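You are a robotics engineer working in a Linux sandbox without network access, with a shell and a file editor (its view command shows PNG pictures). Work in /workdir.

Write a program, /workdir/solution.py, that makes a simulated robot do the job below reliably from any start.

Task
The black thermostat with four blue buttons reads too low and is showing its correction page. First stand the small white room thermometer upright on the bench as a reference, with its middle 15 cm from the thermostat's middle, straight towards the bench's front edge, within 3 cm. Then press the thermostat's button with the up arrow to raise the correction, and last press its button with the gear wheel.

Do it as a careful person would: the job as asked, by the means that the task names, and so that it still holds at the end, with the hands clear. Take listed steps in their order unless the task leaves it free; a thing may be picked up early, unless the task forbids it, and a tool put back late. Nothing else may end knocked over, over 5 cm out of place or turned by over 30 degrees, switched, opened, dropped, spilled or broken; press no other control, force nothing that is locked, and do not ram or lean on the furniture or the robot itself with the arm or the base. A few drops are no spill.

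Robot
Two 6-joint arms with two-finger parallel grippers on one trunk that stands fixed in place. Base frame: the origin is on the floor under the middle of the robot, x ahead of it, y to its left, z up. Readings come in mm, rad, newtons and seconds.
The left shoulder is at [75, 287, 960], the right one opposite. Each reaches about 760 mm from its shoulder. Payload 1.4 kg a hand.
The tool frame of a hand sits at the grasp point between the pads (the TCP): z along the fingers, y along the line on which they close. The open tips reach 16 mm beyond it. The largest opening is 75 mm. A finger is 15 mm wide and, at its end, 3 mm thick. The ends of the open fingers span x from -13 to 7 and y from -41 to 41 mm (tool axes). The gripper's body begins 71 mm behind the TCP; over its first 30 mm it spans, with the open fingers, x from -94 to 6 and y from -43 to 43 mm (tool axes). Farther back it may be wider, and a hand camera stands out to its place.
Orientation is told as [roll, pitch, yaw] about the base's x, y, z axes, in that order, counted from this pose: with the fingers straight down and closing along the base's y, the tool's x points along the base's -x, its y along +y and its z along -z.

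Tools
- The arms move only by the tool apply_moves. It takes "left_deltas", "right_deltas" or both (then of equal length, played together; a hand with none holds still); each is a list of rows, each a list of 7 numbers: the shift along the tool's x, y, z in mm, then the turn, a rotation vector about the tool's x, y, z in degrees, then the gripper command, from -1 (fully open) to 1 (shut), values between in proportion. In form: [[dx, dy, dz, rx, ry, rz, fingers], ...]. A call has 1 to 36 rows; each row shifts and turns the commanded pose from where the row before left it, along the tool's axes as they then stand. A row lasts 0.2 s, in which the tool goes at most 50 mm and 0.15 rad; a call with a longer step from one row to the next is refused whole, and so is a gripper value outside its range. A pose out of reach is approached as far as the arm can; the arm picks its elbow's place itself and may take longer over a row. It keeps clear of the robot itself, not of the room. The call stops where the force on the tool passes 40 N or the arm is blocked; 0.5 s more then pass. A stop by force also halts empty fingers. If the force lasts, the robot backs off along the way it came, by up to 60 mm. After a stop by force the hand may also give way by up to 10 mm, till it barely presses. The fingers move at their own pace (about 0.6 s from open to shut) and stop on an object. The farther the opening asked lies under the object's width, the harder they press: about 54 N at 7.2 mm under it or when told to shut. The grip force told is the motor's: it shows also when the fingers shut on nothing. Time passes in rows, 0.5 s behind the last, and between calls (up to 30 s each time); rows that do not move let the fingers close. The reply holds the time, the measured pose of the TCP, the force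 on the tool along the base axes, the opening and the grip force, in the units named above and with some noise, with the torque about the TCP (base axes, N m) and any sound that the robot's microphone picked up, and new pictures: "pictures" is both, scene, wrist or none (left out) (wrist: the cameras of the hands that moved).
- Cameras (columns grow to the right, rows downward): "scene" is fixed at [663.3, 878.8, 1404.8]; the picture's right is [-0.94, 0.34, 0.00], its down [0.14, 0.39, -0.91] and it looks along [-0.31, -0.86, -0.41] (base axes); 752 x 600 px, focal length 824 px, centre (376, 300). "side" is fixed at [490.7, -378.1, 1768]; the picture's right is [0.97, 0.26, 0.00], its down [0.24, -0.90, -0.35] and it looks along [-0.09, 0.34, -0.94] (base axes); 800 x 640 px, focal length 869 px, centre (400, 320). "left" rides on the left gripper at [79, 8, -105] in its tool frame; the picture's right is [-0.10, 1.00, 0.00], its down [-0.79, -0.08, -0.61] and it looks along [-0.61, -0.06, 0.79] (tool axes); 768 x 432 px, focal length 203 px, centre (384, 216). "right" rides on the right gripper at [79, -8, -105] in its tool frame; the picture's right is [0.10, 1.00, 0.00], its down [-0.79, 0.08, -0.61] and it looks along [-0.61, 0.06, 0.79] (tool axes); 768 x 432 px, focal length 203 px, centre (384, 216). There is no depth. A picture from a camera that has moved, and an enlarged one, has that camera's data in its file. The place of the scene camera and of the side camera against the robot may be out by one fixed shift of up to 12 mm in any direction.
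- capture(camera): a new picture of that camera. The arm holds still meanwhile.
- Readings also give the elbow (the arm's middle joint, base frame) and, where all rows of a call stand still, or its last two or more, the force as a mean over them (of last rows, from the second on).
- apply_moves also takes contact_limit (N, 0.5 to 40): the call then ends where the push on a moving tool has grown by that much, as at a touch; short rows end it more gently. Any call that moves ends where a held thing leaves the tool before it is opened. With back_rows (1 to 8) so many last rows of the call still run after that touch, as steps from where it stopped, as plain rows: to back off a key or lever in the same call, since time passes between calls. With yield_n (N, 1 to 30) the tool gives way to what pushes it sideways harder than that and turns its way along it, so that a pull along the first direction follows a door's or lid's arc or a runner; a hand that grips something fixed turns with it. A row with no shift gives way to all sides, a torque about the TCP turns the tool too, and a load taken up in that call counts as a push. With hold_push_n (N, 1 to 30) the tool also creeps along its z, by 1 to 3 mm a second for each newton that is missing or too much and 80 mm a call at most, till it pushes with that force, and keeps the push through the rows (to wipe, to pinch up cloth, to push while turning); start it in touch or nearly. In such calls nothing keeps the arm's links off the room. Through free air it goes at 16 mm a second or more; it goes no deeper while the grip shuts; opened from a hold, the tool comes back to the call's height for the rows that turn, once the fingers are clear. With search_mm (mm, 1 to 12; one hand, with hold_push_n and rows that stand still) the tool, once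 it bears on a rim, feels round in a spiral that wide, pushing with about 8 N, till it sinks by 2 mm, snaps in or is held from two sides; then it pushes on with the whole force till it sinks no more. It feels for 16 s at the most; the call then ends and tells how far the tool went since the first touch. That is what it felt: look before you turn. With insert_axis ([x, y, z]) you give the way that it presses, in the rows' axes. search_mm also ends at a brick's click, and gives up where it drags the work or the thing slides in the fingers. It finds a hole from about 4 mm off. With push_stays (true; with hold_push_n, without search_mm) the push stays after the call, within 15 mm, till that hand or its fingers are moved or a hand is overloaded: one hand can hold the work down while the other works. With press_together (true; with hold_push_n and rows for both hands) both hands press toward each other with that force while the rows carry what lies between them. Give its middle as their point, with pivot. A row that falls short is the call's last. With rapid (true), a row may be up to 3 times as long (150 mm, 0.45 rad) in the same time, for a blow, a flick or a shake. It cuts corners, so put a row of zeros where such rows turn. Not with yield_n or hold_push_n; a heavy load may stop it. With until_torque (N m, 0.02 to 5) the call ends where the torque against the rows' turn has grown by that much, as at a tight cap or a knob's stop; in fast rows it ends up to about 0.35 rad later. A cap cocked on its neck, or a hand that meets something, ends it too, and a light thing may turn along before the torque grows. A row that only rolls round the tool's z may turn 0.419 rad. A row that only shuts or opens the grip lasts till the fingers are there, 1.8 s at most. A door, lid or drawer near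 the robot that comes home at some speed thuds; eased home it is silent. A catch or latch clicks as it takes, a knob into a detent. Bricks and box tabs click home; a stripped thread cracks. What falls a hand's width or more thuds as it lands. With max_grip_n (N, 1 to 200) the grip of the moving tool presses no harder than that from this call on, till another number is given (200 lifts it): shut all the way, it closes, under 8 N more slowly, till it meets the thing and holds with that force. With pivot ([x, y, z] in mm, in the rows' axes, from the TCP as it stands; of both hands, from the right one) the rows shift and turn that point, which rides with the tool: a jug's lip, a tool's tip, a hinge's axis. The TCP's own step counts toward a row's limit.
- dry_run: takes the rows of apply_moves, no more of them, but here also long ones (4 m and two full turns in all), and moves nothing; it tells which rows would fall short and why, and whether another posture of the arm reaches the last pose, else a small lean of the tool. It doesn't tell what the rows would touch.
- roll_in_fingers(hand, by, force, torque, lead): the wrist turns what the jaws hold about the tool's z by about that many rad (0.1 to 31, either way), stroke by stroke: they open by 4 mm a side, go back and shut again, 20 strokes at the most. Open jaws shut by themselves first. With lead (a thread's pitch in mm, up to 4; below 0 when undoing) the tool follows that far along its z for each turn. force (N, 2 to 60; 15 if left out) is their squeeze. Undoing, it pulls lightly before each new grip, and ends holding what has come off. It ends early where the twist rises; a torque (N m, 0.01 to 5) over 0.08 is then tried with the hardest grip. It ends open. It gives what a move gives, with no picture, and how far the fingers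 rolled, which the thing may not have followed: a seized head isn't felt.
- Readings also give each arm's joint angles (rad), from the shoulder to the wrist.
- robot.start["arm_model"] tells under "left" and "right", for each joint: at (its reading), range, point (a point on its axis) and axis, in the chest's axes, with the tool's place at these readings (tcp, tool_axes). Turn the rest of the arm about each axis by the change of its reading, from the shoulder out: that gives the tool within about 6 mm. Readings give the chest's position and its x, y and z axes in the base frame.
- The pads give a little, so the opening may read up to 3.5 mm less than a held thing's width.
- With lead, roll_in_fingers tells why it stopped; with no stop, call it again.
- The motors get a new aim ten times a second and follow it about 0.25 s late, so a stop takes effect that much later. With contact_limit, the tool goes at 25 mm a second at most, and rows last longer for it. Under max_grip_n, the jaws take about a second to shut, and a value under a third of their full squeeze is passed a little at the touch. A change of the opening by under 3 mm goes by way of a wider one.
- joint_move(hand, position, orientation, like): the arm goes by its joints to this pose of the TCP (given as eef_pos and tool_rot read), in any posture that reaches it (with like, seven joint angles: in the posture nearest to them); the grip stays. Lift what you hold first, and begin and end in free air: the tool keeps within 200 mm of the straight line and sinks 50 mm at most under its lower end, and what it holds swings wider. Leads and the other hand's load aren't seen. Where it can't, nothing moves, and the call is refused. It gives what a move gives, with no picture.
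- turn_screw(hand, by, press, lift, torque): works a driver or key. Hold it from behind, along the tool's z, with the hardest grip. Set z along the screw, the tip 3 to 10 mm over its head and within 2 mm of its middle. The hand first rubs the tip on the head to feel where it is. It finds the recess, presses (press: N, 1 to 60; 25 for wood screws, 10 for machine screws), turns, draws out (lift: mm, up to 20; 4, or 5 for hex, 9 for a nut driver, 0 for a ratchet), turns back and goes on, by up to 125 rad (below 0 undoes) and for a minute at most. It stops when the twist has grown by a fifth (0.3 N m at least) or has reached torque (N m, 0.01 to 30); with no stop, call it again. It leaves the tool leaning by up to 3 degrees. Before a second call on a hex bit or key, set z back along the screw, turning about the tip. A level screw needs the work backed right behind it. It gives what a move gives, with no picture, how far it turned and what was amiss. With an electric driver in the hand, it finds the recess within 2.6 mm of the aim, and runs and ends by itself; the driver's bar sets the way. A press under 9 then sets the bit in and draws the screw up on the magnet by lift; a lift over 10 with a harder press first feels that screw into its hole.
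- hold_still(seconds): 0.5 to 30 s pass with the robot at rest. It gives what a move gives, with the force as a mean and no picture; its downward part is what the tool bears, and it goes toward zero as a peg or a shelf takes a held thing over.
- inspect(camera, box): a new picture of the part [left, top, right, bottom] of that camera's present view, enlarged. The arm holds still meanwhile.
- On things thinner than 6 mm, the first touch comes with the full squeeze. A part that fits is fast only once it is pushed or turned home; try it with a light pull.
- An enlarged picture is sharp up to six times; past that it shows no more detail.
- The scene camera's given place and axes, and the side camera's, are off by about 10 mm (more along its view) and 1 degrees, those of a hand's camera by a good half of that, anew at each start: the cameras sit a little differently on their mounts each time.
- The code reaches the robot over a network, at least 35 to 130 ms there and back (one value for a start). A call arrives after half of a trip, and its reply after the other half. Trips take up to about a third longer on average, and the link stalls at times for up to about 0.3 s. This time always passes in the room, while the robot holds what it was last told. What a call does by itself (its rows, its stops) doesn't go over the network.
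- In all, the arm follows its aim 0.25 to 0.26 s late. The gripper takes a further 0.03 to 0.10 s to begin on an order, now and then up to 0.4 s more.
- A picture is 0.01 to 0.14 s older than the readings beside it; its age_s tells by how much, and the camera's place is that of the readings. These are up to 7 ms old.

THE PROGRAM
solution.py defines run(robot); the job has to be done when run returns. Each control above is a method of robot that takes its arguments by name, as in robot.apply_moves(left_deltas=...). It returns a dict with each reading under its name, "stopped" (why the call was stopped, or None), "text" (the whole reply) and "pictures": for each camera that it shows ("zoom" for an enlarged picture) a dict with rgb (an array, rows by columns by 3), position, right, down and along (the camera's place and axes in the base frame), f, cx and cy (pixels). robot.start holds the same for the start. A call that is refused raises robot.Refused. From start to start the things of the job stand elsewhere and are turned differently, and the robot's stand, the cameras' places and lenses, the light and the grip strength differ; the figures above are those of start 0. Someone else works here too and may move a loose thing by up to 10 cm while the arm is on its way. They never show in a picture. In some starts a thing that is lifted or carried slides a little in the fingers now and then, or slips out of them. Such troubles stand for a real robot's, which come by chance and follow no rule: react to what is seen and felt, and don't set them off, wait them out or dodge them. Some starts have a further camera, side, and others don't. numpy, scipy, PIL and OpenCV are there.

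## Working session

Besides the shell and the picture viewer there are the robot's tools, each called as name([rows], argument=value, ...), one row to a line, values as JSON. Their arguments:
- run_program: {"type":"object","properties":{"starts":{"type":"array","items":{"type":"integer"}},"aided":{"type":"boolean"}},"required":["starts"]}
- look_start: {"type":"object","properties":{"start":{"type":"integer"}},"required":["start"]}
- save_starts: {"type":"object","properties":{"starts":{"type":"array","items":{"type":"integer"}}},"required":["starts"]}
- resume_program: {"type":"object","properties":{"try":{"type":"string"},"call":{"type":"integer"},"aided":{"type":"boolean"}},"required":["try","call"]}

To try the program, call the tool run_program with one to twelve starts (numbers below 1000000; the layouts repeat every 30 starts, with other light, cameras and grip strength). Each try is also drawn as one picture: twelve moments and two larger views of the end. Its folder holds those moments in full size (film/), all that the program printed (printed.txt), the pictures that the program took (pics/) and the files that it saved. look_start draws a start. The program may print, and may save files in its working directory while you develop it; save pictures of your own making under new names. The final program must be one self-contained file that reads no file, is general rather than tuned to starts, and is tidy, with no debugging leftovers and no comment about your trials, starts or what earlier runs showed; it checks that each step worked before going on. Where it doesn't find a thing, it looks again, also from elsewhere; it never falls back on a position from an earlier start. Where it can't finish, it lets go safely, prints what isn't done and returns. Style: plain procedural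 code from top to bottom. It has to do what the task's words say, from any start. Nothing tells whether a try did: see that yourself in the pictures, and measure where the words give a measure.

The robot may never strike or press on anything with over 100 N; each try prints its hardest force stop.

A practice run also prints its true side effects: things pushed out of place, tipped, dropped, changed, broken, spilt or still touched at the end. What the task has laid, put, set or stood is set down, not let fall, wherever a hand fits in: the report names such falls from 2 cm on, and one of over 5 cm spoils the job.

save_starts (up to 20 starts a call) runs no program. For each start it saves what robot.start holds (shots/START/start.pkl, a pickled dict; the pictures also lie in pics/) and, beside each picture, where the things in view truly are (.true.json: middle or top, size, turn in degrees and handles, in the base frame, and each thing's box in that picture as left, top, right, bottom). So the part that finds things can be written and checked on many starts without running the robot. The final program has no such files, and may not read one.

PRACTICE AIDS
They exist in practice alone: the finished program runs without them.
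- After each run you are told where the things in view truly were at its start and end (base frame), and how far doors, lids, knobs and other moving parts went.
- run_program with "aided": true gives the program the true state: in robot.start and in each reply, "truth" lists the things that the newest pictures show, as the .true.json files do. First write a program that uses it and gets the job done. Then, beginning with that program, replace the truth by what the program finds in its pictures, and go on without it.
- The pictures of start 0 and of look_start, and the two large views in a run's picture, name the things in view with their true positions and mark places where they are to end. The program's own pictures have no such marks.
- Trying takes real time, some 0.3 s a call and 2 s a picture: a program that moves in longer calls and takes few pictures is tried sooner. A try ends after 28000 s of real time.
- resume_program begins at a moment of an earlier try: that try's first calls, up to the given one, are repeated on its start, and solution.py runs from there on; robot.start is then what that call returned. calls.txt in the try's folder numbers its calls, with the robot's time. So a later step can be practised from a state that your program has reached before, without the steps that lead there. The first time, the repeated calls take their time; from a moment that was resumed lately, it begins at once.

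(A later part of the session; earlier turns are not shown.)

```bash
cd /workdir; wc -l src/*.py; cat src/00_head.py src/05_debug.py src/10_geom.py src/20_motion.py src/30_camera.py
```

```text
   54 src/00_head.py
    6 src/05_debug.py
  115 src/10_geom.py
  116 src/20_motion.py
  154 src/30_camera.py
  189 src/40_panel.py
  136 src/50_meter.py
  139 src/55_survey.py
  199 src/60_carry.py
  194 src/70_press.py
   41 src/90_run.py
 1343 total
"""Stands the room thermometer 15 cm before the thermostat, then presses its up and gear buttons.

Both things are found by fitting their outlines to the pictures. The fixed cameras give a rough
place; every close move is steered by the camera on the hand. Lengths are in mm, angles in rad.
"""
import itertools
import time
from types import SimpleNamespace

import cv2
import numpy as np
from scipy.ndimage import gaussian_filter1d
from scipy.spatial.transform import Rotation

X, Y, Z = np.eye(3)
HANDS = ("left", "right")
TOOL_DOWN = np.diag([-1.0, 1.0, -1.0])
JOINTS = [0, 1, 3, 4, 5, 6]
STRAIGHT_ELBOW = 0.5
JOINT_GIVE = np.array([1.0, 1.0, 1.0, 4.0, 8.0, 8.0])
SHOULDER_ALONE = np.array([0.0, 1.0, 0.0, 0.0, 0.0, 0.0])
OPEN, SHUT = -1.0, 1.0
STILL = np.zeros(6)

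# Fingertips (tool frame): the rounded corner on the camera's side.
TIP = np.array([3.0, 0.0, 15.5])
TIP_INSET = 1.83
TIP_BULGE = 0.4

# Thermostat frame: origin between the buttons' tops, x up the display, y to its left, z up.
FACE = -0.9
PANEL_HEIGHT = 57.0
BUTTONS = {"up": np.array([7.6, 25.75, 0.0]), "down": np.array([-7.6, 25.75, 0.0]),
           "gear": np.array([7.6, -25.75, 0.0]), "power": np.array([-7.6, -25.75, 0.0])}
THERMOSTAT_MIDDLE = np.array([0.0, 1.0, -28.0])
THERMOSTAT_BOXES = [((-36, -47, -60), (36, 49, 0)), ((36, -22, -50), (64, 22, -8)), ((-24, -90, -38), (6, -47, -14))]

# Thermometer frame: origin on the bench under its key, x along its width, z up.
METER_HALF = np.array([33.0, 11.0])
METER_TOP = 58.0
METER_ROUND = 3.0
KEY_HALF = np.array([9.0, 5.0])
KEY_TOP = 61.0
METER_BOXES = [((-33, -11, 0), (33, 11, 61)), ((-28, -25, 0), (28, 25, 4))]
CELL = 1.5

BENCH_BELOW_CHEST = 160.0
TO_GOAL = -150.0 * X
GRIP_HEIGHT = 36.0
GRIP_FORCE = 25.0
CARRY_HEIGHT = 24.0
HOVER = 6.0
TAP_DEPTH = 36.0
SAFE_HEIGHT = 100.0
import pickle  # DEBUG
np.set_printoptions(suppress=True, precision=2, linewidth=200)  # DEBUG
def note(*words): print(*words, file=open("log.txt", "a"))  # DEBUG
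def force(bot, hand): return np.array(bot.readings[hand + "_contact_force"], float)  # DEBUG
def ang(p): return Rotation.from_matrix(p.rot).as_euler("xyz", degrees=True)  # DEBUG
def dump(*things): pickle.dump(things, open("dump.pkl", "ab"))  # DEBUG
# ---------------------------------------------------------------- geometry

def unit(v):
    return v / np.maximum(np.linalg.norm(v, axis=-1, keepdims=True), 1e-12)


def turn(rotvec):
    return Rotation.from_rotvec(rotvec).as_matrix()


def turn_between(a, b):
    """The rotation vector, in the base frame, that takes orientation a to b."""
    return Rotation.from_matrix(b @ np.swapaxes(a, -1, -2)).as_rotvec()


def levelling(up):
    """The smallest rotation that makes the direction `up` vertical."""
    axis = np.cross(up, Z)
    return turn(unit(axis) * np.arctan2(np.linalg.norm(axis), up[2]))


def flat(v):
    return np.asarray(v, float) * [1, 1, 0]


def corners(xs, ys, zs):
    return np.array(list(itertools.product(xs, ys, zs)), float)


def grid(*axes):
    """All combinations of the given angles (degrees), one array (rad) for each."""
    return [np.radians(g.ravel()) for g in np.meshgrid(*axes, indexing="ij")]


def hand_parts(width):
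    """The hand as convex point sets in the tool frame: two fingers, then the body."""
    fingers = []
    for side in (-1, 1):
        inner = side * width / 2
        fingers.append(np.vstack([
            corners((-10, 4), (inner, inner + side * 2.5), (16,)),
            corners((-52, 6), (inner, inner + side * 11), (-26,)),
            corners((-94, 7), (inner, inner + side * 30), (-62,))]))
    return fingers + [corners((-94, 7), (-50, 50), (-62, -101))]


def hand_points(width):
    """Points on the hand and its camera, for clearance checks. The fingertips come first."""
    left, right, body = hand_parts(width)
    camera = corners((67, 91), (-20, 20), (-117, -93))
    ribs = [(f[i] + f[i + 4]) / 2 for f in (left, right) for i in range(8)]
    edges = [(a + b) / 2 for a, b in itertools.combinations(body, 2)]
    return np.vstack([left[:4], right[:4], left[4:], right[4:], ribs, body, edges, camera])


def placed(points, pos, rot):
    """Tool-frame points in the base frame, for one pose or many."""
    return np.asarray(pos)[..., None, :] + points @ np.swapaxes(rot, -1, -2)


def gap_to(points, pose, boxes):
    """The least distance from each set of points to the boxes that make up a thing."""
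    local = (points - pose.pos) @ pose.rot
    return np.min([np.linalg.norm(local - np.clip(local, *box), axis=-1).min(-1) for box in boxes], 0)


# ---------------------------------------------------------------- kinematics

def arm_model(start, hand):
    given = start["arm_model"][hand]
    chest, axes = np.array(start["chest position"]), np.array(start["chest axes"])
    return SimpleNamespace(
        at=np.array(given["at"])[JOINTS],
        limits=np.array(given["range"])[JOINTS],
        points=chest + np.array(given["point"])[JOINTS] @ axes,
        axes=unit(np.array(given["axis"])[JOINTS] @ axes),
        tcp=chest + np.array(given["tcp"]) @ axes,
        rot=Rotation.from_matrix((np.array(given["tool_axes"]) @ axes).T).as_matrix(),
        bend=np.eye(3))


def forward(arm, angles):
    """Tool positions and orientations, and the joints' points and axes, for rows of angles."""
    rot = np.tile(np.eye(3), (len(angles), 1, 1))
    shift = np.zeros((len(angles), 3))
    points, axes = [], []
    for i, (point, axis) in enumerate(zip(arm.points, arm.axes)):
        points.append(rot @ point + shift)
        axes.append(rot @ axis)
        rot = rot @ turn(np.outer(angles[:, i] - arm.at[i], axis))
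        shift = points[-1] - rot @ point
    return rot @ arm.tcp + shift, rot @ arm.rot @ arm.bend, np.stack(points, 1), np.stack(axes, 1)


def inverse(arm, pos, rot):
    """Joint angles for many tool poses, and the room left to the nearest limit (-1 out of reach).

    The elbow's room counts half, since a nearly straight elbow adds little reach.
    """
    pos, rot = np.reshape(pos, (-1, 3)), np.reshape(rot, (-1, 3, 3))
    low, high = arm.limits.T.copy()
    low[2] = STRAIGHT_ELBOW
    bearing = [np.arctan2(*(p - arm.points[0]).T[1::-1]) for p in (pos, arm.points[3])]
    angles = np.tile([0.0, 0.7, 1.3, 0.7, np.pi / 2, 0.0], (len(pos), 1))
    angles[:, 0] = arm.at[0] + (bearing[0] - bearing[1]) * arm.axes[0, 2]
    for _ in range(25):
        now, now_rot, points, axes = forward(arm, angles)
        error = np.hstack([(pos - now) / 200, turn_between(now_rot, rot)])
        jacobian = np.concatenate([np.cross(axes, now[:, None] - points) / 200, axes], 2)
        normal = jacobian @ jacobian.transpose(0, 2, 1) + 1e-3 * np.eye(6)
        step = np.linalg.solve(normal, jacobian @ error[..., None])[..., 0]
        step /= np.maximum(1, np.abs(step).max(1, keepdims=True) / 0.4)
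        angles = np.clip(angles + step, low, high)
    room = np.minimum((angles - low) * [1, 1, 0.5, 1, 1, 1], high - angles).min(1)
    return angles, np.where(np.linalg.norm(error, axis=1) < 5e-3, room, -1.0)
# ---------------------------------------------------------------- moving

def tool_pose(bot, hand):
    """The TCP as read, and the hand's orientation with the bend that the readings don't show."""
    rot = Rotation.from_euler("xyz", bot.readings[hand + "_tool_rot"]).as_matrix() @ TOOL_DOWN
    return np.array(bot.readings[hand + "_eef_pos"], float), rot @ bot.arms[hand].bend


def learn_bend(bot, hand, seen, correction):
    """Takes a turn that sets a seen thing right as the hand's bend; gives the thing's mended pose."""
    pos, rot = tool_pose(bot, hand)
    bend = bot.arms[hand].bend @ rot.T @ correction @ rot
    note("  bend", hand, Rotation.from_matrix(bend).as_rotvec(degrees=True))  # DEBUG
    if Rotation.from_matrix(bend).magnitude() > 0.21:
        return seen
    bot.arms[hand].bend = bend
    return SimpleNamespace(pos=pos + correction @ (seen.pos - pos), rot=correction @ seen.rot)


def play(bot, hand, rows, **options):
    """Plays rows of shift and turn with the hand's present grip; tells whether they all ran."""
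    rows = (np.reshape(rows, (-1, 3)) @ bot.arms[hand].bend.T).reshape(-1, 6).tolist()
    for first in range(0, len(rows), 36):
        part = [row + [bot.grip[hand]] for row in rows[first:first + 36]]
        reply = bot.robot.apply_moves(**{hand + "_deltas": part}, **options)
        bot.readings.update(reply)
        bot.clicks += reply["text"].count("click")
        for line in reply["text"].splitlines():  # DEBUG
            if not line.startswith(("left_", "right_", "t:", "chest")) and "joints allow" not in line: note("  !!", reply["t"], line)  # DEBUG
        if reply["stopped"] or "out of reach" in reply["text"]:
            return False
    return True


def rows_through(bot, hand, poses, step):
    """Rows that lead from the present pose through the given ones, `step` mm a row at most."""
    pos, rot = tool_pose(bot, hand)
    rows = []
    for next_pos, next_rot in poses:
        rotvec = rot.T @ turn_between(rot, next_rot)
        count = int(max(np.linalg.norm(next_pos - pos) / step, np.linalg.norm(rotvec) * 250 / step)) + 1
        for i in range(count):
            shift = (rot @ turn(rotvec * i / count)).T @ (next_pos - pos) / count
            rows.append(np.r_[shift, np.degrees(rotvec / count)])
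        pos, rot = next_pos, next_rot
    return rows


def go(bot, hand, poses, step):
    return play(bot, hand, rows_through(bot, hand, poses, step) + [STILL])


def move(bot, hand, pos, rot, via=(), step=25.0, within=6.0):
    """Goes along straight lines to a pose and trims what the soft joints leave over."""
    if inverse(bot.arms[hand], pos, rot)[1][0] <= 0:
        return False
    poses = [*via, (pos, rot)]
    for _ in range(4):
        if not go(bot, hand, poses, step):
            return False
        now, now_rot = tool_pose(bot, hand)
        if np.linalg.norm((now - pos) * [1, 1, 0.6]) < within and np.linalg.norm(turn_between(now_rot, rot)) < 0.04:
            return True
        poses = poses[-1:]
    return np.linalg.norm(now - pos) < within + 10


def rise(bot, hand, height):
    """Lifts the hand straight up, or up and back where the arm is too stretched for that."""
    pos, rot = tool_pose(bot, hand)
    ends = pos + height * Z + np.outer([0, 15, 30, 50], unit(flat(bot.arms[hand].points[0] - pos)))
    room = inverse(bot.arms[hand], ends, [rot] * len(ends))[1]
    return go(bot, hand, [(ends[np.minimum(room, 0.08).argmax()], rot)], 14.0)


def swing(bot, hand, pos, rot):
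    """Goes to a pose by turning the joints evenly, with the whole hand kept over the things."""
    arm = bot.arms[hand]
    now, now_rot = tool_pose(bot, hand)
    begin = np.array(bot.readings[hand + "_joint angles"])[JOINTS]
    end, room = inverse(arm, pos, rot)
    if room[0] <= 0:
        return False
    share = np.linspace(0, 1, int(np.abs(end - begin).max() / 0.1) + 2)[:, None]
    path, rots, _, _ = forward(arm, begin + share * (end - begin))
    path += (1 - share) * (now - path[0])
    lowest = placed(hand_points(bot.readings[hand + "_width"]), path, rots)[..., 2].min(1)
    path[:, 2] += np.maximum(0, bot.bench + SAFE_HEIGHT - lowest)
    return move(bot, hand, pos, rot, via=list(zip(path, rots)))


def set_grip(bot, hand, grip, **options):
    bot.grip[hand] = grip
    play(bot, hand, [STILL] * 3, **options)
    return bot.readings[hand + "_width"]


def leaning(bearing, lean, roll):
    """Orientations whose fingers lean from straight down towards a bearing, rolled about z."""
    parts = [np.multiply.outer(a, axis) for a, axis in ((bearing, Z), (lean, -Y), (roll, Z))]
    return turn(parts[0]) @ turn(parts[1]) @ TOOL_DOWN @ turn(parts[2])


def bearing_of(bot, hand, point):
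    offset = point - bot.arms[hand].points[0]
    return np.arctan2(offset[1], offset[0])


def park(bot, hand):
    """Draws a hand back beside its own shoulder, out of the way of the other and of the cameras."""
    shoulder = bot.arms[hand].points[0]
    bearing = np.sign(shoulder[1]) * 0.6
    pos = shoulder + turn(Z * bearing) @ [270, 0, 90]
    if np.linalg.norm(tool_pose(bot, hand)[0] - pos) < 60:
        return True
    return swing(bot, hand, pos, leaning(bearing, 0.2, 0.0))
# ---------------------------------------------------------------- cameras

def camera_axes(view):
    return np.array([view["right"], view["down"], view["along"]])


def project(view, points):
    local = (points - view["position"]) @ camera_axes(view).T
    return local[..., :2] / np.maximum(local[..., 2:], 1e-3) * view["f"] + [view["cx"] - 0.5, view["cy"] - 0.5]


def rays(view, pixels):
    slope = (np.asarray(pixels, float) - [view["cx"] - 0.5, view["cy"] - 0.5]) / view["f"]
    return unit(np.concatenate([slope, np.ones_like(slope[..., :1])], -1) @ np.linalg.inv(camera_axes(view)).T)


def on_level(view, pixels, height):
    way = rays(view, pixels)
    return view["position"] + way * (height - view["position"][2]) / np.minimum(way[..., 2:], -1e-3)


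def pixels_per_mm(view, point):
    return view["f"] / max((point - view["position"]) @ view["along"], 1.0)


def sample(image, pixels):
    table = pixels.astype(np.float32).reshape(len(pixels), -1, 2)
    values = cv2.remap(image, table, None, cv2.INTER_LINEAR, borderMode=cv2.BORDER_REPLICATE)
    return values.reshape(pixels.shape[:-1] + image.shape[2:])


def in_picture(view, pixels, margin=0):
    size = np.array(view["rgb"].shape[1::-1])
    return ((pixels >= margin) & (pixels <= size - 1 - margin)).all(-1)


def camera_mount(bot, hand):
    view = bot.views[hand]
    pos, rot = tool_pose(bot, hand)
    return SimpleNamespace(pos=rot.T @ (view["position"] - pos), axes=camera_axes(view) @ rot, known=False)


def located(bot, camera, view):
    """A view with the hand camera's place taken from its mount, and the hand's outline masked."""
    view = dict(view, hidden=np.zeros(view["rgb"].shape[:2], np.uint8))
    view.update({key: np.array(view[key], float) for key in ("position", "right", "down", "along")})
    if camera in HANDS:
        pos, rot = tool_pose(bot, camera)
        view["position"] = pos + rot @ bot.mounts[camera].pos
        view["right"], view["down"], view["along"] = bot.mounts[camera].axes @ rot.T
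        for part in hand_parts(bot.readings[camera + "_width"]):
            outline = cv2.convexHull(project(view, placed(part, pos, rot)).astype(np.int32))
            cv2.fillConvexPoly(view["hidden"], outline, 1)
            cv2.polylines(view["hidden"], [outline], True, 1, int(view["f"] / 50) + 1)
    return view


def is_seen(view, pixels):
    return in_picture(view, pixels, 3) & (sample(view["hidden"], pixels) == 0)


def look(bot, camera):
    reply = bot.robot.capture(camera=camera)
    bot.readings.update(reply)
    return located(bot, camera, reply["pictures"][camera])


def zoom(bot, camera, point, radius):
    """An enlarged view of what lies within `radius` of a point, or None if it is out of view."""
    view = located(bot, camera, bot.views[camera])
    centre = project(view, point)
    if not in_picture(view, centre):
        return None
    size = np.array(view["rgb"].shape[1::-1])
    half = size / 2 * np.clip(2 * radius * pixels_per_mm(view, point) / size[1], 1 / 6, 1)
    centre = np.clip(centre, half, size - half)
    reply = bot.robot.inspect(camera=camera, box=[int(round(v)) for v in (*(centre - half), *(centre + half))])
    bot.readings.update(reply)
    return located(bot, camera, reply["pictures"]["zoom"])


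def finger_apex(view, grey, tip, inside):
    """The pixel where a dark finger ends against the bench, near its expected place, or None."""
    scale = pixels_per_mm(view, tip)
    expected, seed = project(view, np.array([tip, inside]))
    rows, columns = np.indices(grey.shape)
    near = np.hypot(columns - expected[0], rows - expected[1]) < 32 * scale
    body = near & (np.hypot(columns - seed[0], rows - seed[1]) < 10 * scale)
    if not body.any():
        return None
    dark = np.percentile(grey[body], 15)
    light = np.percentile(grey[near & (rows < expected[1])], 35)
    if light < 1.35 * dark:
        return None
    mask = cv2.morphologyEx((near & (grey < (dark + light) / 2)).astype(np.uint8), cv2.MORPH_OPEN, np.ones((3, 3)))
    labels = cv2.connectedComponents(mask)[1]
    finger = labels == np.bincount(labels[body], minlength=2)[1:].argmax() + 1
    if not finger.any():
        return None
    top = rows[finger].min()
    widths = [finger[min(top + int(depth * scale), len(finger) - 1)].sum() / scale for depth in (3, 8)]
    if not (3.5 < widths[0] < 9 and widths[0] + 1.5 < widths[1] < 16):
        return None
    return np.array([columns[finger & (rows < top + 0.35 * scale)].mean(), top - 0.5])


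def camera_offset(bot, hand, view, grey):
    """How far the hand camera sits from its given place, judged by the open fingertips, or None."""
    pos, rot = tool_pose(bot, hand)
    across, offsets = [], []
    for side in (-1, 1):
        tip = TIP + Y * side * (bot.readings[hand + "_width"] / 2 + TIP_INSET)
        apex = finger_apex(view, grey, pos + rot @ tip, pos + rot @ (tip + [-14, side * 2, -26]))
        if apex is None:
            return None
        way = rays(view, apex) @ rot
        across.append(np.eye(3) - np.outer(way, way))
        offsets.append(across[-1] @ (tip - bot.mounts[hand].pos))
    across, offsets = np.vstack(across), np.concatenate(offsets)
    offset = np.linalg.lstsq(across, offsets, rcond=None)[0]
    note("  offset", hand, offset.round(2), np.abs(across @ offset - offsets).max().round(2))  # DEBUG
    fits = np.abs(across @ offset - offsets).max() < 1.2 and np.linalg.norm(offset) < 20
    return offset if fits else None


def calibrate(bot, hand, spot):
    """Finds the camera's true place on the hand by viewing the fingertips against the bench.

    The fingers stay put in the picture while the bench goes by, so taking the lightest of
    several pictures wipes out dark things behind them.
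    """
    if bot.mounts[hand].known:
        return True
    set_grip(bot, hand, OPEN)
    lightest, last = 0.0, None
    for shift in ((0, 0), (-25, 20), (20, -25), (-45, -30), (-10, 70), (-10, -70), (-70, 10)):
        aim = spot + [*shift, 0]
        rot = leaning(bearing_of(bot, hand, aim), 0.15, 0.0)
        sight = rot @ unit(TIP - bot.mounts[hand].pos)
        swing(bot, hand, aim + sight * 150 / sight[2], rot)
        pos, rot = tool_pose(bot, hand)
        view = zoom(bot, hand, pos + rot @ (TIP - 8 * Z), 36)
        grey = cv2.GaussianBlur(view["rgb"].mean(2).astype(np.float32), (0, 0), 1.0)
        frame = (view["f"], view["cx"], view["cy"])
        if last is None or frame != last[0]:
            lightest = 0.0
        lightest = np.maximum(lightest, grey)
        offset = camera_offset(bot, hand, view, lightest)
        if offset is not None and last is not None and last[1] is not None and np.linalg.norm(offset - last[1]) < 0.8:
            bot.mounts[hand].pos = bot.mounts[hand].pos + offset
            bot.mounts[hand].known = True
            return True
        last = frame, offset
    return False
```

```bash
cd /workdir; cat src/40_panel.py src/50_meter.py
```

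```text
# ---------------------------------------------------------------- fitting outlines

def rounded_rectangle(centre, half, radius, step, axes=(X, Y)):
    """Points on the outline, with their tangents and outward normals."""
    points, normals = [], []
    for side in range(4):
        out = np.array([np.cos(side * np.pi / 2), np.sin(side * np.pi / 2)])
        along = np.array([-out[1], out[0]])
        reach, length = half[side % 2], half[1 - side % 2] - radius
        for s in spaced(2 * length, step):
            points.append(out * reach + along * (2 * s - 1) * length)
            normals.append(out)
        for s in spaced(radius * np.pi / 2, step):
            normals.append(out * np.cos(s * np.pi / 2) + along * np.sin(s * np.pi / 2))
            points.append(out * (reach - radius) + along * length + radius * normals[-1])
    normals, axes = np.array(normals), np.array(axes)
    return centre + np.array(points) @ axes, normals[:, ::-1] * [-1, 1] @ axes, normals @ axes


def spaced(length, step):
    count = int(round(length / step))
    return (np.arange(count) + 0.5) / max(count, 1)


def edge_frames(view, pose, points, tangents, normals):
    """Where model edges lie in a view: pixels, directions along them and outward across them."""
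    pixels = project(view, placed(points, pose.pos, pose.rot))
    along = unit(project(view, placed(points + 0.2 * tangents, pose.pos, pose.rot)) - pixels)
    across = along[:, ::-1] * [1, -1]
    outward = project(view, placed(points + 0.2 * normals, pose.pos, pose.rot)) - pixels
    return pixels, along, across * np.where((outward * across).sum(1) < 0, -1, 1)[:, None]


def profiles(image, pixels, along, across, offsets, spread):
    lines = pixels[:, None] + offsets[:, None] * across[:, None]
    return np.mean([sample(image, lines + k * spread * along[:, None]) for k in (-1, 0, 1)], 0)


def strongest(response, offsets, reach):
    """The place and height of each row's best peak, with near peaks preferred."""
    weighted = response * np.exp(-0.5 * (offsets / reach) ** 2)
    weighted[:, np.abs(offsets) > reach + 1] = -np.inf
    rows, best = np.arange(len(response)), np.clip(weighted.argmax(1), 1, len(offsets) - 2)
    before, peak, after = (response[rows, best + k] for k in (-1, 0, 1))
    fine = np.clip(0.5 * (before - after) / np.minimum(before - 2 * peak + after, -1e-6), -1, 1)
    return offsets[best] + fine * (offsets[1] - offsets[0]), peak


def solve_pose(view, pose, prior, slack, points, targets, across, noise):
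    """Moves a pose so that its edge points meet their targets; outliers count little."""
    pos, rot = pose.pos, pose.rot
    for _ in range(4):
        arms = points @ rot.T
        pixels = project(view, arms + pos)
        errors = ((targets - pixels) * across).sum(1)
        moves = [np.cross(axis, arms) for axis in (X, Y, Z)] + [X, Y, Z]
        jacobian = np.stack([((project(view, arms + pos + 1e-3 * m) - pixels) * across).sum(1) / 1e-3
                             for m in moves], 1)
        weights = 1 / (noise * (1 + (errors / noise) ** 2)) ** 2
        pull = np.r_[turn_between(rot, prior.rot), prior.pos - pos] / np.square(slack)
        normal = jacobian.T @ (weights[:, None] * jacobian) + np.diag(1 / np.square(slack))
        step = np.linalg.solve(normal, jacobian.T @ (weights * errors) + pull)
        pos, rot = pos + step[3:], turn(step[:3]) @ rot
    return SimpleNamespace(pos=pos, rot=rot)


# ---------------------------------------------------------------- the thermostat

def panel_edges():
    """The display's and the buttons' outlines, then the thin white line round them."""
    parts = [rounded_rectangle([-0.05, 0, FACE], (7.27, 15.33), 2.0, 1.5)]
    parts += [rounded_rectangle(button + FACE * Z, (4.05, 4.05), 4.05, 1.5) for button in BUTTONS.values()]
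    parts += [rounded_rectangle([0.12, -0.14, FACE], (14.55, 32.5), 2.5, 2.0)]
    points, tangents, normals = (np.concatenate(column) for column in zip(*parts))
    return points, tangents, normals, np.repeat(np.arange(6), [len(part[0]) for part in parts])


def fit_panel(view, guess):
    """The thermostat's pose from a guess within a few mm, with the share of edges that fit."""
    points, tangents, normals, part = panel_edges()
    blue = cv2.GaussianBlur(view["rgb"][..., 2].astype(np.float32), (0, 0), 0.7)
    pose, scale = guess, pixels_per_mm(view, guess.pos)
    for reach in scale * np.array([3, 3, 2, 1.5, 1, 0.6, 0.4]):
        pixels, along, across = edge_frames(view, pose, points, tangents, normals)
        offsets = np.arange(-np.ceil(reach) - 4, np.ceil(reach) + 4.1, 0.5)
        lines = profiles(blue, pixels, along, across, offsets, 1.5)
        response = np.where(part[:, None] == 5, -25 * gaussian_filter1d(lines, 2.5, order=2),
                            -5 * gaussian_filter1d(lines, 2.0, order=1))
        found, strength = strongest(response, offsets, reach)
        towards = unit(view["position"] - pose.pos) @ pose.rot
        seen = is_seen(view, pixels) & ((part % 5 == 0) | (normals @ towards > -0.3))
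        use = seen & (strength > 8)
        targets = pixels + found[:, None] * across
        pose = solve_pose(view, pose, guess, [0.1, 0.1, 0.2, 20, 20, 20],
                          points[use], targets[use], across[use], max(0.7, reach / 2))
    errors = ((targets - project(view, placed(points, pose.pos, pose.rot))) * across).sum(1)
    good = use & (np.abs(errors) < max(1.0, 0.12 * scale))
    pose.quality = good.sum() / max(seen.sum(), 90)
    return pose


def blue_patches(view):
    """The pixels of each lit blue patch, the largest first."""
    red, green, blue = np.moveaxis(view["rgb"].astype(np.float32), 2, 0)
    mask = ((blue - red > 70) & (blue > 160) & (green > 0.52 * blue)).astype(np.uint8)
    _, labels, stats, _ = cv2.connectedComponentsWithStats(mask)
    order = [k for k in np.argsort(-stats[:, 4]) if k and stats[k, 4] >= 6]
    return [np.argwhere(labels == k)[:, ::-1] for k in order[:5]]


def display_guess(view, pixels):
    """A level pose that shows the display as this patch; the patch's size gives the distance."""
    square = pixels[:, None] + corners((-0.5, 0.5), (-0.5, 0.5), (0,))[:, :2]
    ground = on_level(view, square.reshape(-1, 2), view["position"][2] - 200)
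    centre, sides, angle = cv2.minAreaRect(ground[:, :2].astype(np.float32))
    centre = np.array([*centre, ground[0, 2]])
    scale = np.sqrt(30.6 * 14.5 / (sides[0] * sides[1]))
    yaw = np.radians(angle + (90 if sides[0] > sides[1] else 0))
    return SimpleNamespace(pos=view["position"] + scale * (centre - view["position"]) - FACE * Z, rot=turn(Z * yaw))


def face_patch(view, pose, centre, half, per_mm):
    """A part of the thermostat's face, seen square on and upright."""
    down, right = np.meshgrid(*(np.arange(-h * per_mm, h * per_mm + 1) / per_mm for h in half), indexing="ij")
    points = centre - down[..., None] * X - right[..., None] * Y
    pixels = project(view, pose.pos + points @ pose.rot.T)
    return sample(view["rgb"].astype(np.float32), pixels), is_seen(view, pixels)


def icon_match(view, pose):
    """How well the signs on the buttons agree with two arrows, a gear wheel and a power sign."""
    down, right = np.mgrid[-15:16, -15:16] / 5
    radius = np.hypot(down, right)
    arrow = (np.abs(right) < (down + 2.4) / 2) & (down < 1.0 + 0.4 * np.abs(right))
    signs = {"up": arrow, "down": arrow[::-1], "gear": (radius > 1.1) & (radius < 2.4),
             "power": (np.abs(radius - 2.2) < 0.25) | ((np.abs(right) < 0.2) & (down < 0))}
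    total = 0.0
    for name, sign in signs.items():
        patch, seen = face_patch(view, pose, BUTTONS[name], (3, 3), 5)
        use = seen & (radius < 2.7)
        if use.sum() > 400 and patch[..., 0][use].std() > 1:
            total += np.corrcoef(cv2.GaussianBlur(sign.astype(float), (0, 0), 1.5)[use], patch[..., 0][use])[0, 1]
    return total


def panel_in(view, expected=None):
    """The thermostat's pose in an enlarged view, or None."""
    if view is None:
        return None
    guesses = [] if expected is None else [expected]
    for pixels in blue_patches(view)[:1]:
        if expected is not None:
            centre = rays(view, cv2.minAreaRect(pixels.astype(np.float32))[0])
            distance = np.linalg.norm(expected.pos - view["position"])
            guesses.append(SimpleNamespace(pos=view["position"] + distance * centre - FACE * Z, rot=expected.rot))
        guesses.append(display_guess(view, pixels))
    best = None
    for guess in guesses:
        pose = fit_panel(view, guess)
        if 0.3 < pose.quality < 0.85:
            pose = fit_panel(view, pose)
        if pose.rot[2, 2] > 0.9 and (best is None or pose.quality > best.quality):
            best = pose
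        if best is not None and best.quality > 0.8:
            break
    note("  panel", best and round(best.quality, 2))  # DEBUG
    if best is None or best.quality < 0.55:
        return None
    turned = SimpleNamespace(pos=best.pos, rot=best.rot @ turn(Z * np.pi))
    if expected is None:
        lead = icon_match(view, best) - icon_match(view, turned)
    else:
        lead = best.rot[:, 0] @ expected.rot[:, 0]
    if abs(lead) < 0.7:
        return None
    return best if lead > 0 else fit_panel(view, turned)


def find_panel(bot, camera):
    """Looks for the thermostat all over one camera's view; gives its pose or None."""
    view = look(bot, camera)
    for pixels in blue_patches(view):
        guess = display_guess(view, pixels)
        if not (0 < guess.pos[0] < 1200 and abs(guess.pos[1]) < 900 and 400 < guess.pos[2] < 1150):
            continue
        pose = panel_in(zoom(bot, camera, guess.pos, 55))
        if pose is not None:
            return pose
    return None
# ---------------------------------------------------------------- the thermometer

def meter_edges(eye):
    """The key's outline, the top's rim and the upright edges, as seen from a point of its frame."""
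    key, key_tangents, key_normals = rounded_rectangle(METER_TOP * Z, KEY_HALF, 1.5, 1.5)
    key[:, 2] += (KEY_TOP - METER_TOP) * (((eye - key) * key_normals).sum(1) < 0)
    half, top = METER_HALF - METER_ROUND, METER_TOP - METER_ROUND
    rim, rim_tangents, rim_sides = rounded_rectangle(top * Z, half, 0.0, 2.0)
    posts = corners((-half[0], half[0]), (-half[1], half[1]), np.arange(10, top - 2, 3.0))
    cores, tangents = np.vstack([rim, posts]), np.vstack([rim_tangents, posts * 0 + Z])
    faces = np.vstack([rim_sides, np.sign(posts) * X]), np.vstack([rim * 0 + Z, np.sign(posts) * Y])
    facing = sum((((eye - cores) * face).sum(1) > METER_ROUND).astype(int) for face in faces)
    crease, contour = unit(sum(faces) * [1, 1, 0.6]), unit(np.cross(tangents, eye - cores))
    contour *= np.sign((contour * crease).sum(1))[:, None]
    points = cores + METER_ROUND * np.where(facing[:, None] == 2, crease, contour)
    normals = np.where(facing[:, None] == 2, faces[0] - faces[1], contour)
    part = np.repeat([0, 1, 2], [len(key), len(rim), len(posts)])
    shown = np.r_[np.full(len(key), eye[2] > KEY_TOP + 10), facing > 0]
    return (np.vstack([key, points])[shown], np.vstack([key_tangents, tangents])[shown],
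            np.vstack([key_normals, normals])[shown], part[shown])


def log_grey(view, blur):
    return cv2.GaussianBlur(np.log(view["rgb"].mean(2, dtype=np.float32) + 10), (0, 0), blur)


def fit_meter(view, guess, tilt):
    """The thermometer's pose from a near guess, with the share of its edges that fit."""
    pose, scale = guess, pixels_per_mm(view, guess.pos + METER_TOP * Z)
    grey = log_grey(view, max(0.6, 0.3 * scale))
    for reach in (5, 4, 3, 3, 2, 2, 1.5):
        points, tangents, normals, part = meter_edges((view["position"] - pose.pos) @ pose.rot)
        pixels, along, across = edge_frames(view, pose, points, tangents, normals)
        offsets = np.arange(-reach - 2, reach + 2.1, 0.25)
        slope = 8 * gaussian_filter1d(profiles(grey, pixels, along, across, offsets * scale, 0.8 * scale), 2.0, order=1)
        response = np.select([part[:, None] == 0, part[:, None] == 1], [slope, -slope], np.abs(slope))
        found, strength = strongest(np.sqrt(np.maximum(response, 0)), offsets, reach)
        seen = is_seen(view, pixels)
        use = seen & (strength ** 2 > np.where(part == 0, 0.06, 0.025))
        targets = pixels + scale * found[:, None] * across
        pose = solve_pose(view, pose, guess, [tilt, tilt, 0.3, 15, 15, 15],
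                          points[use], targets[use], across[use], scale * max(1.0, reach / 2))
    errors = ((targets - project(view, placed(points, pose.pos, pose.rot))) * across).sum(1)
    good = use & (np.abs(errors) < 1.3 * scale)
    pose.shares = np.array([good[part == k].sum() / max(seen[part == k].sum(), 20) for k in range(3)])  # DEBUG
    weights = np.array([2.0, 1.0, 1.0])[part]
    pose.quality = weights[good].sum() / max(weights[seen].sum(), 0.7 * weights.sum())
    return pose


def patch_mean(image, x, y, half_x=0.0, half_y=0.0):
    """For each cell of a map, the mean over a rectangle that lies (x, y) mm from it."""
    size = 2 * round(half_x / CELL) + 1, 2 * round(half_y / CELL) + 1
    return np.roll(cv2.blur(image, size), (-round(y / CELL), -round(x / CELL)), (0, 1))


def top_score(top, key, bench_grey):
    """How much each cell looks like a grey key amid a white top that runs along the map's rows.

    Glare may leave only the key's outline dark, so dark lines are thickened first.
    """
    key = cv2.erode(key, np.ones((3, 3)))
    keys = np.array([patch_mean(key, x, 0, 3, 4.5) for x in (-6, 0, 6)])
    whites = np.array([patch_mean(top, x, y, 4.5, 1.5) for x in (-24, 24) for y in (-4.5, 4.5)])
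    rims = []
    for side in (-1, 1):
        step = np.clip(top - patch_mean(top, 0, side * 7.5), -0.1, 0.1)
        rims += [patch_mean(step, x, side * 7.5, 6, 0) for x in (-22.5, 22.5)]
        step = np.clip(top - patch_mean(top, side * 10.5, 0), -0.1, 0.1)
        rims.append(patch_mean(step, side * 27, 0, 0, 6))
    white = whites.mean(0)
    contrast = whites.min(0) - keys.max(0)
    flaws = 2 * np.ptp(whites, axis=0) + np.maximum(white - keys.min(0) - 0.8, 0) + np.maximum(bench_grey - white, 0)
    return np.minimum(8 * contrast, np.minimum(4 * contrast, 0.3) + 4 * np.mean(rims, 0) + 2 * np.min(rims, 0) - flaws)


def key_candidates(view, centre, radius, count):
    """Upright poses round a point of the bench at which the thermometer's top seems to lie."""
    steps = np.arange(-radius - 40, radius + 41, CELL)
    ground = centre + np.stack([*np.meshgrid(steps, steps), np.zeros((len(steps),) * 2)], -1)
    grey = log_grey(view, max(0.4, 0.5 * pixels_per_mm(view, centre)))
    pixels = [project(view, ground + height * Z) for height in (METER_TOP - 0.5, KEY_TOP - 1.3)]
    layers = [sample(grey, p) for p in pixels]
    seen = is_seen(view, pixels[1]) & (np.linalg.norm(ground - centre, axis=2) < radius)
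    if not seen.any():
        return []
    bench_grey = np.median(layers[0][seen])
    best, yaws = np.full(seen.shape, -9.0, np.float32), np.zeros(seen.shape)
    for yaw in np.arange(0, 180, 7.5):
        spin = cv2.getRotationMatrix2D(((len(steps) - 1) / 2,) * 2, yaw, 1)
        score = top_score(*(cv2.warpAffine(layer, spin, seen.shape) for layer in layers), bench_grey)
        score = cv2.warpAffine(score, spin, seen.shape, flags=cv2.WARP_INVERSE_MAP | cv2.INTER_LINEAR)
        yaws[score > best] = np.radians(yaw)
        best = np.maximum(best, score)
    best[~seen] = -9
    found = []
    while len(found) < count and best.max() > 0.4:
        cell = np.unravel_index(best.argmax(), best.shape)
        found.append(SimpleNamespace(pos=ground[cell], rot=turn(Z * yaws[cell]), score=best.max()))
        best[np.linalg.norm(ground - ground[cell], axis=2) < 20] = -9
    return found


def best_fit(view, guesses, tilt):
    """The best of the fits from several guesses, or None if none is a standing thermometer."""
    fits = [fit_meter(view, guess, tilt) for guess in guesses]
    pose = fit_meter(view, max(fits, key=lambda fit: fit.quality), tilt)
    note("  meter", pose.quality.round(2), pose.shares, pose.pos, ang(pose), [round(getattr(g, "score", 0), 2) for g in guesses[:1]])  # DEBUG
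    dump(view, pose, guesses[0])  # DEBUG
    return pose if pose.quality > 0.78 and pose.rot[2, 2] > 0.97 else None


def near_guesses(view, pose, spread):
    """A pose, and the same shifted to each side across the line of sight."""
    return [SimpleNamespace(pos=pose.pos + spread * shift, rot=pose.rot)
            for shift in (0, view["right"], -view["right"], view["down"], -view["down"])]


def find_meter(bot, camera, centre, radius):
    """The pose of the upright thermometer within `radius` of a point of the bench, or None."""
    for guess in key_candidates(look(bot, camera), centre, radius, 5):
        close = zoom(bot, camera, guess.pos + 35 * Z, 55)
        pose = close and best_fit(close, near_guesses(close, guess, 3), 0.06 if camera in HANDS else 0.02)
        if pose and pose.quality + guess.score > 1.4:
            return pose
    return None


def follow_meter(bot, hand, meter):
    """Sees the thermometer anew close to where it was; gives its pose or None."""
    view = zoom(bot, hand, meter.pos + 35 * Z, 60)
    if view is None:
        return None
    pose = (best_fit(view, near_guesses(view, meter, 5), 0.03)
            or best_fit(view, near_guesses(view, meter, 11) + key_candidates(view, meter.pos, 35, 2), 0.03))
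    return pose and learn_bend(bot, hand, pose, levelling(pose.rot[:, 2]))
```

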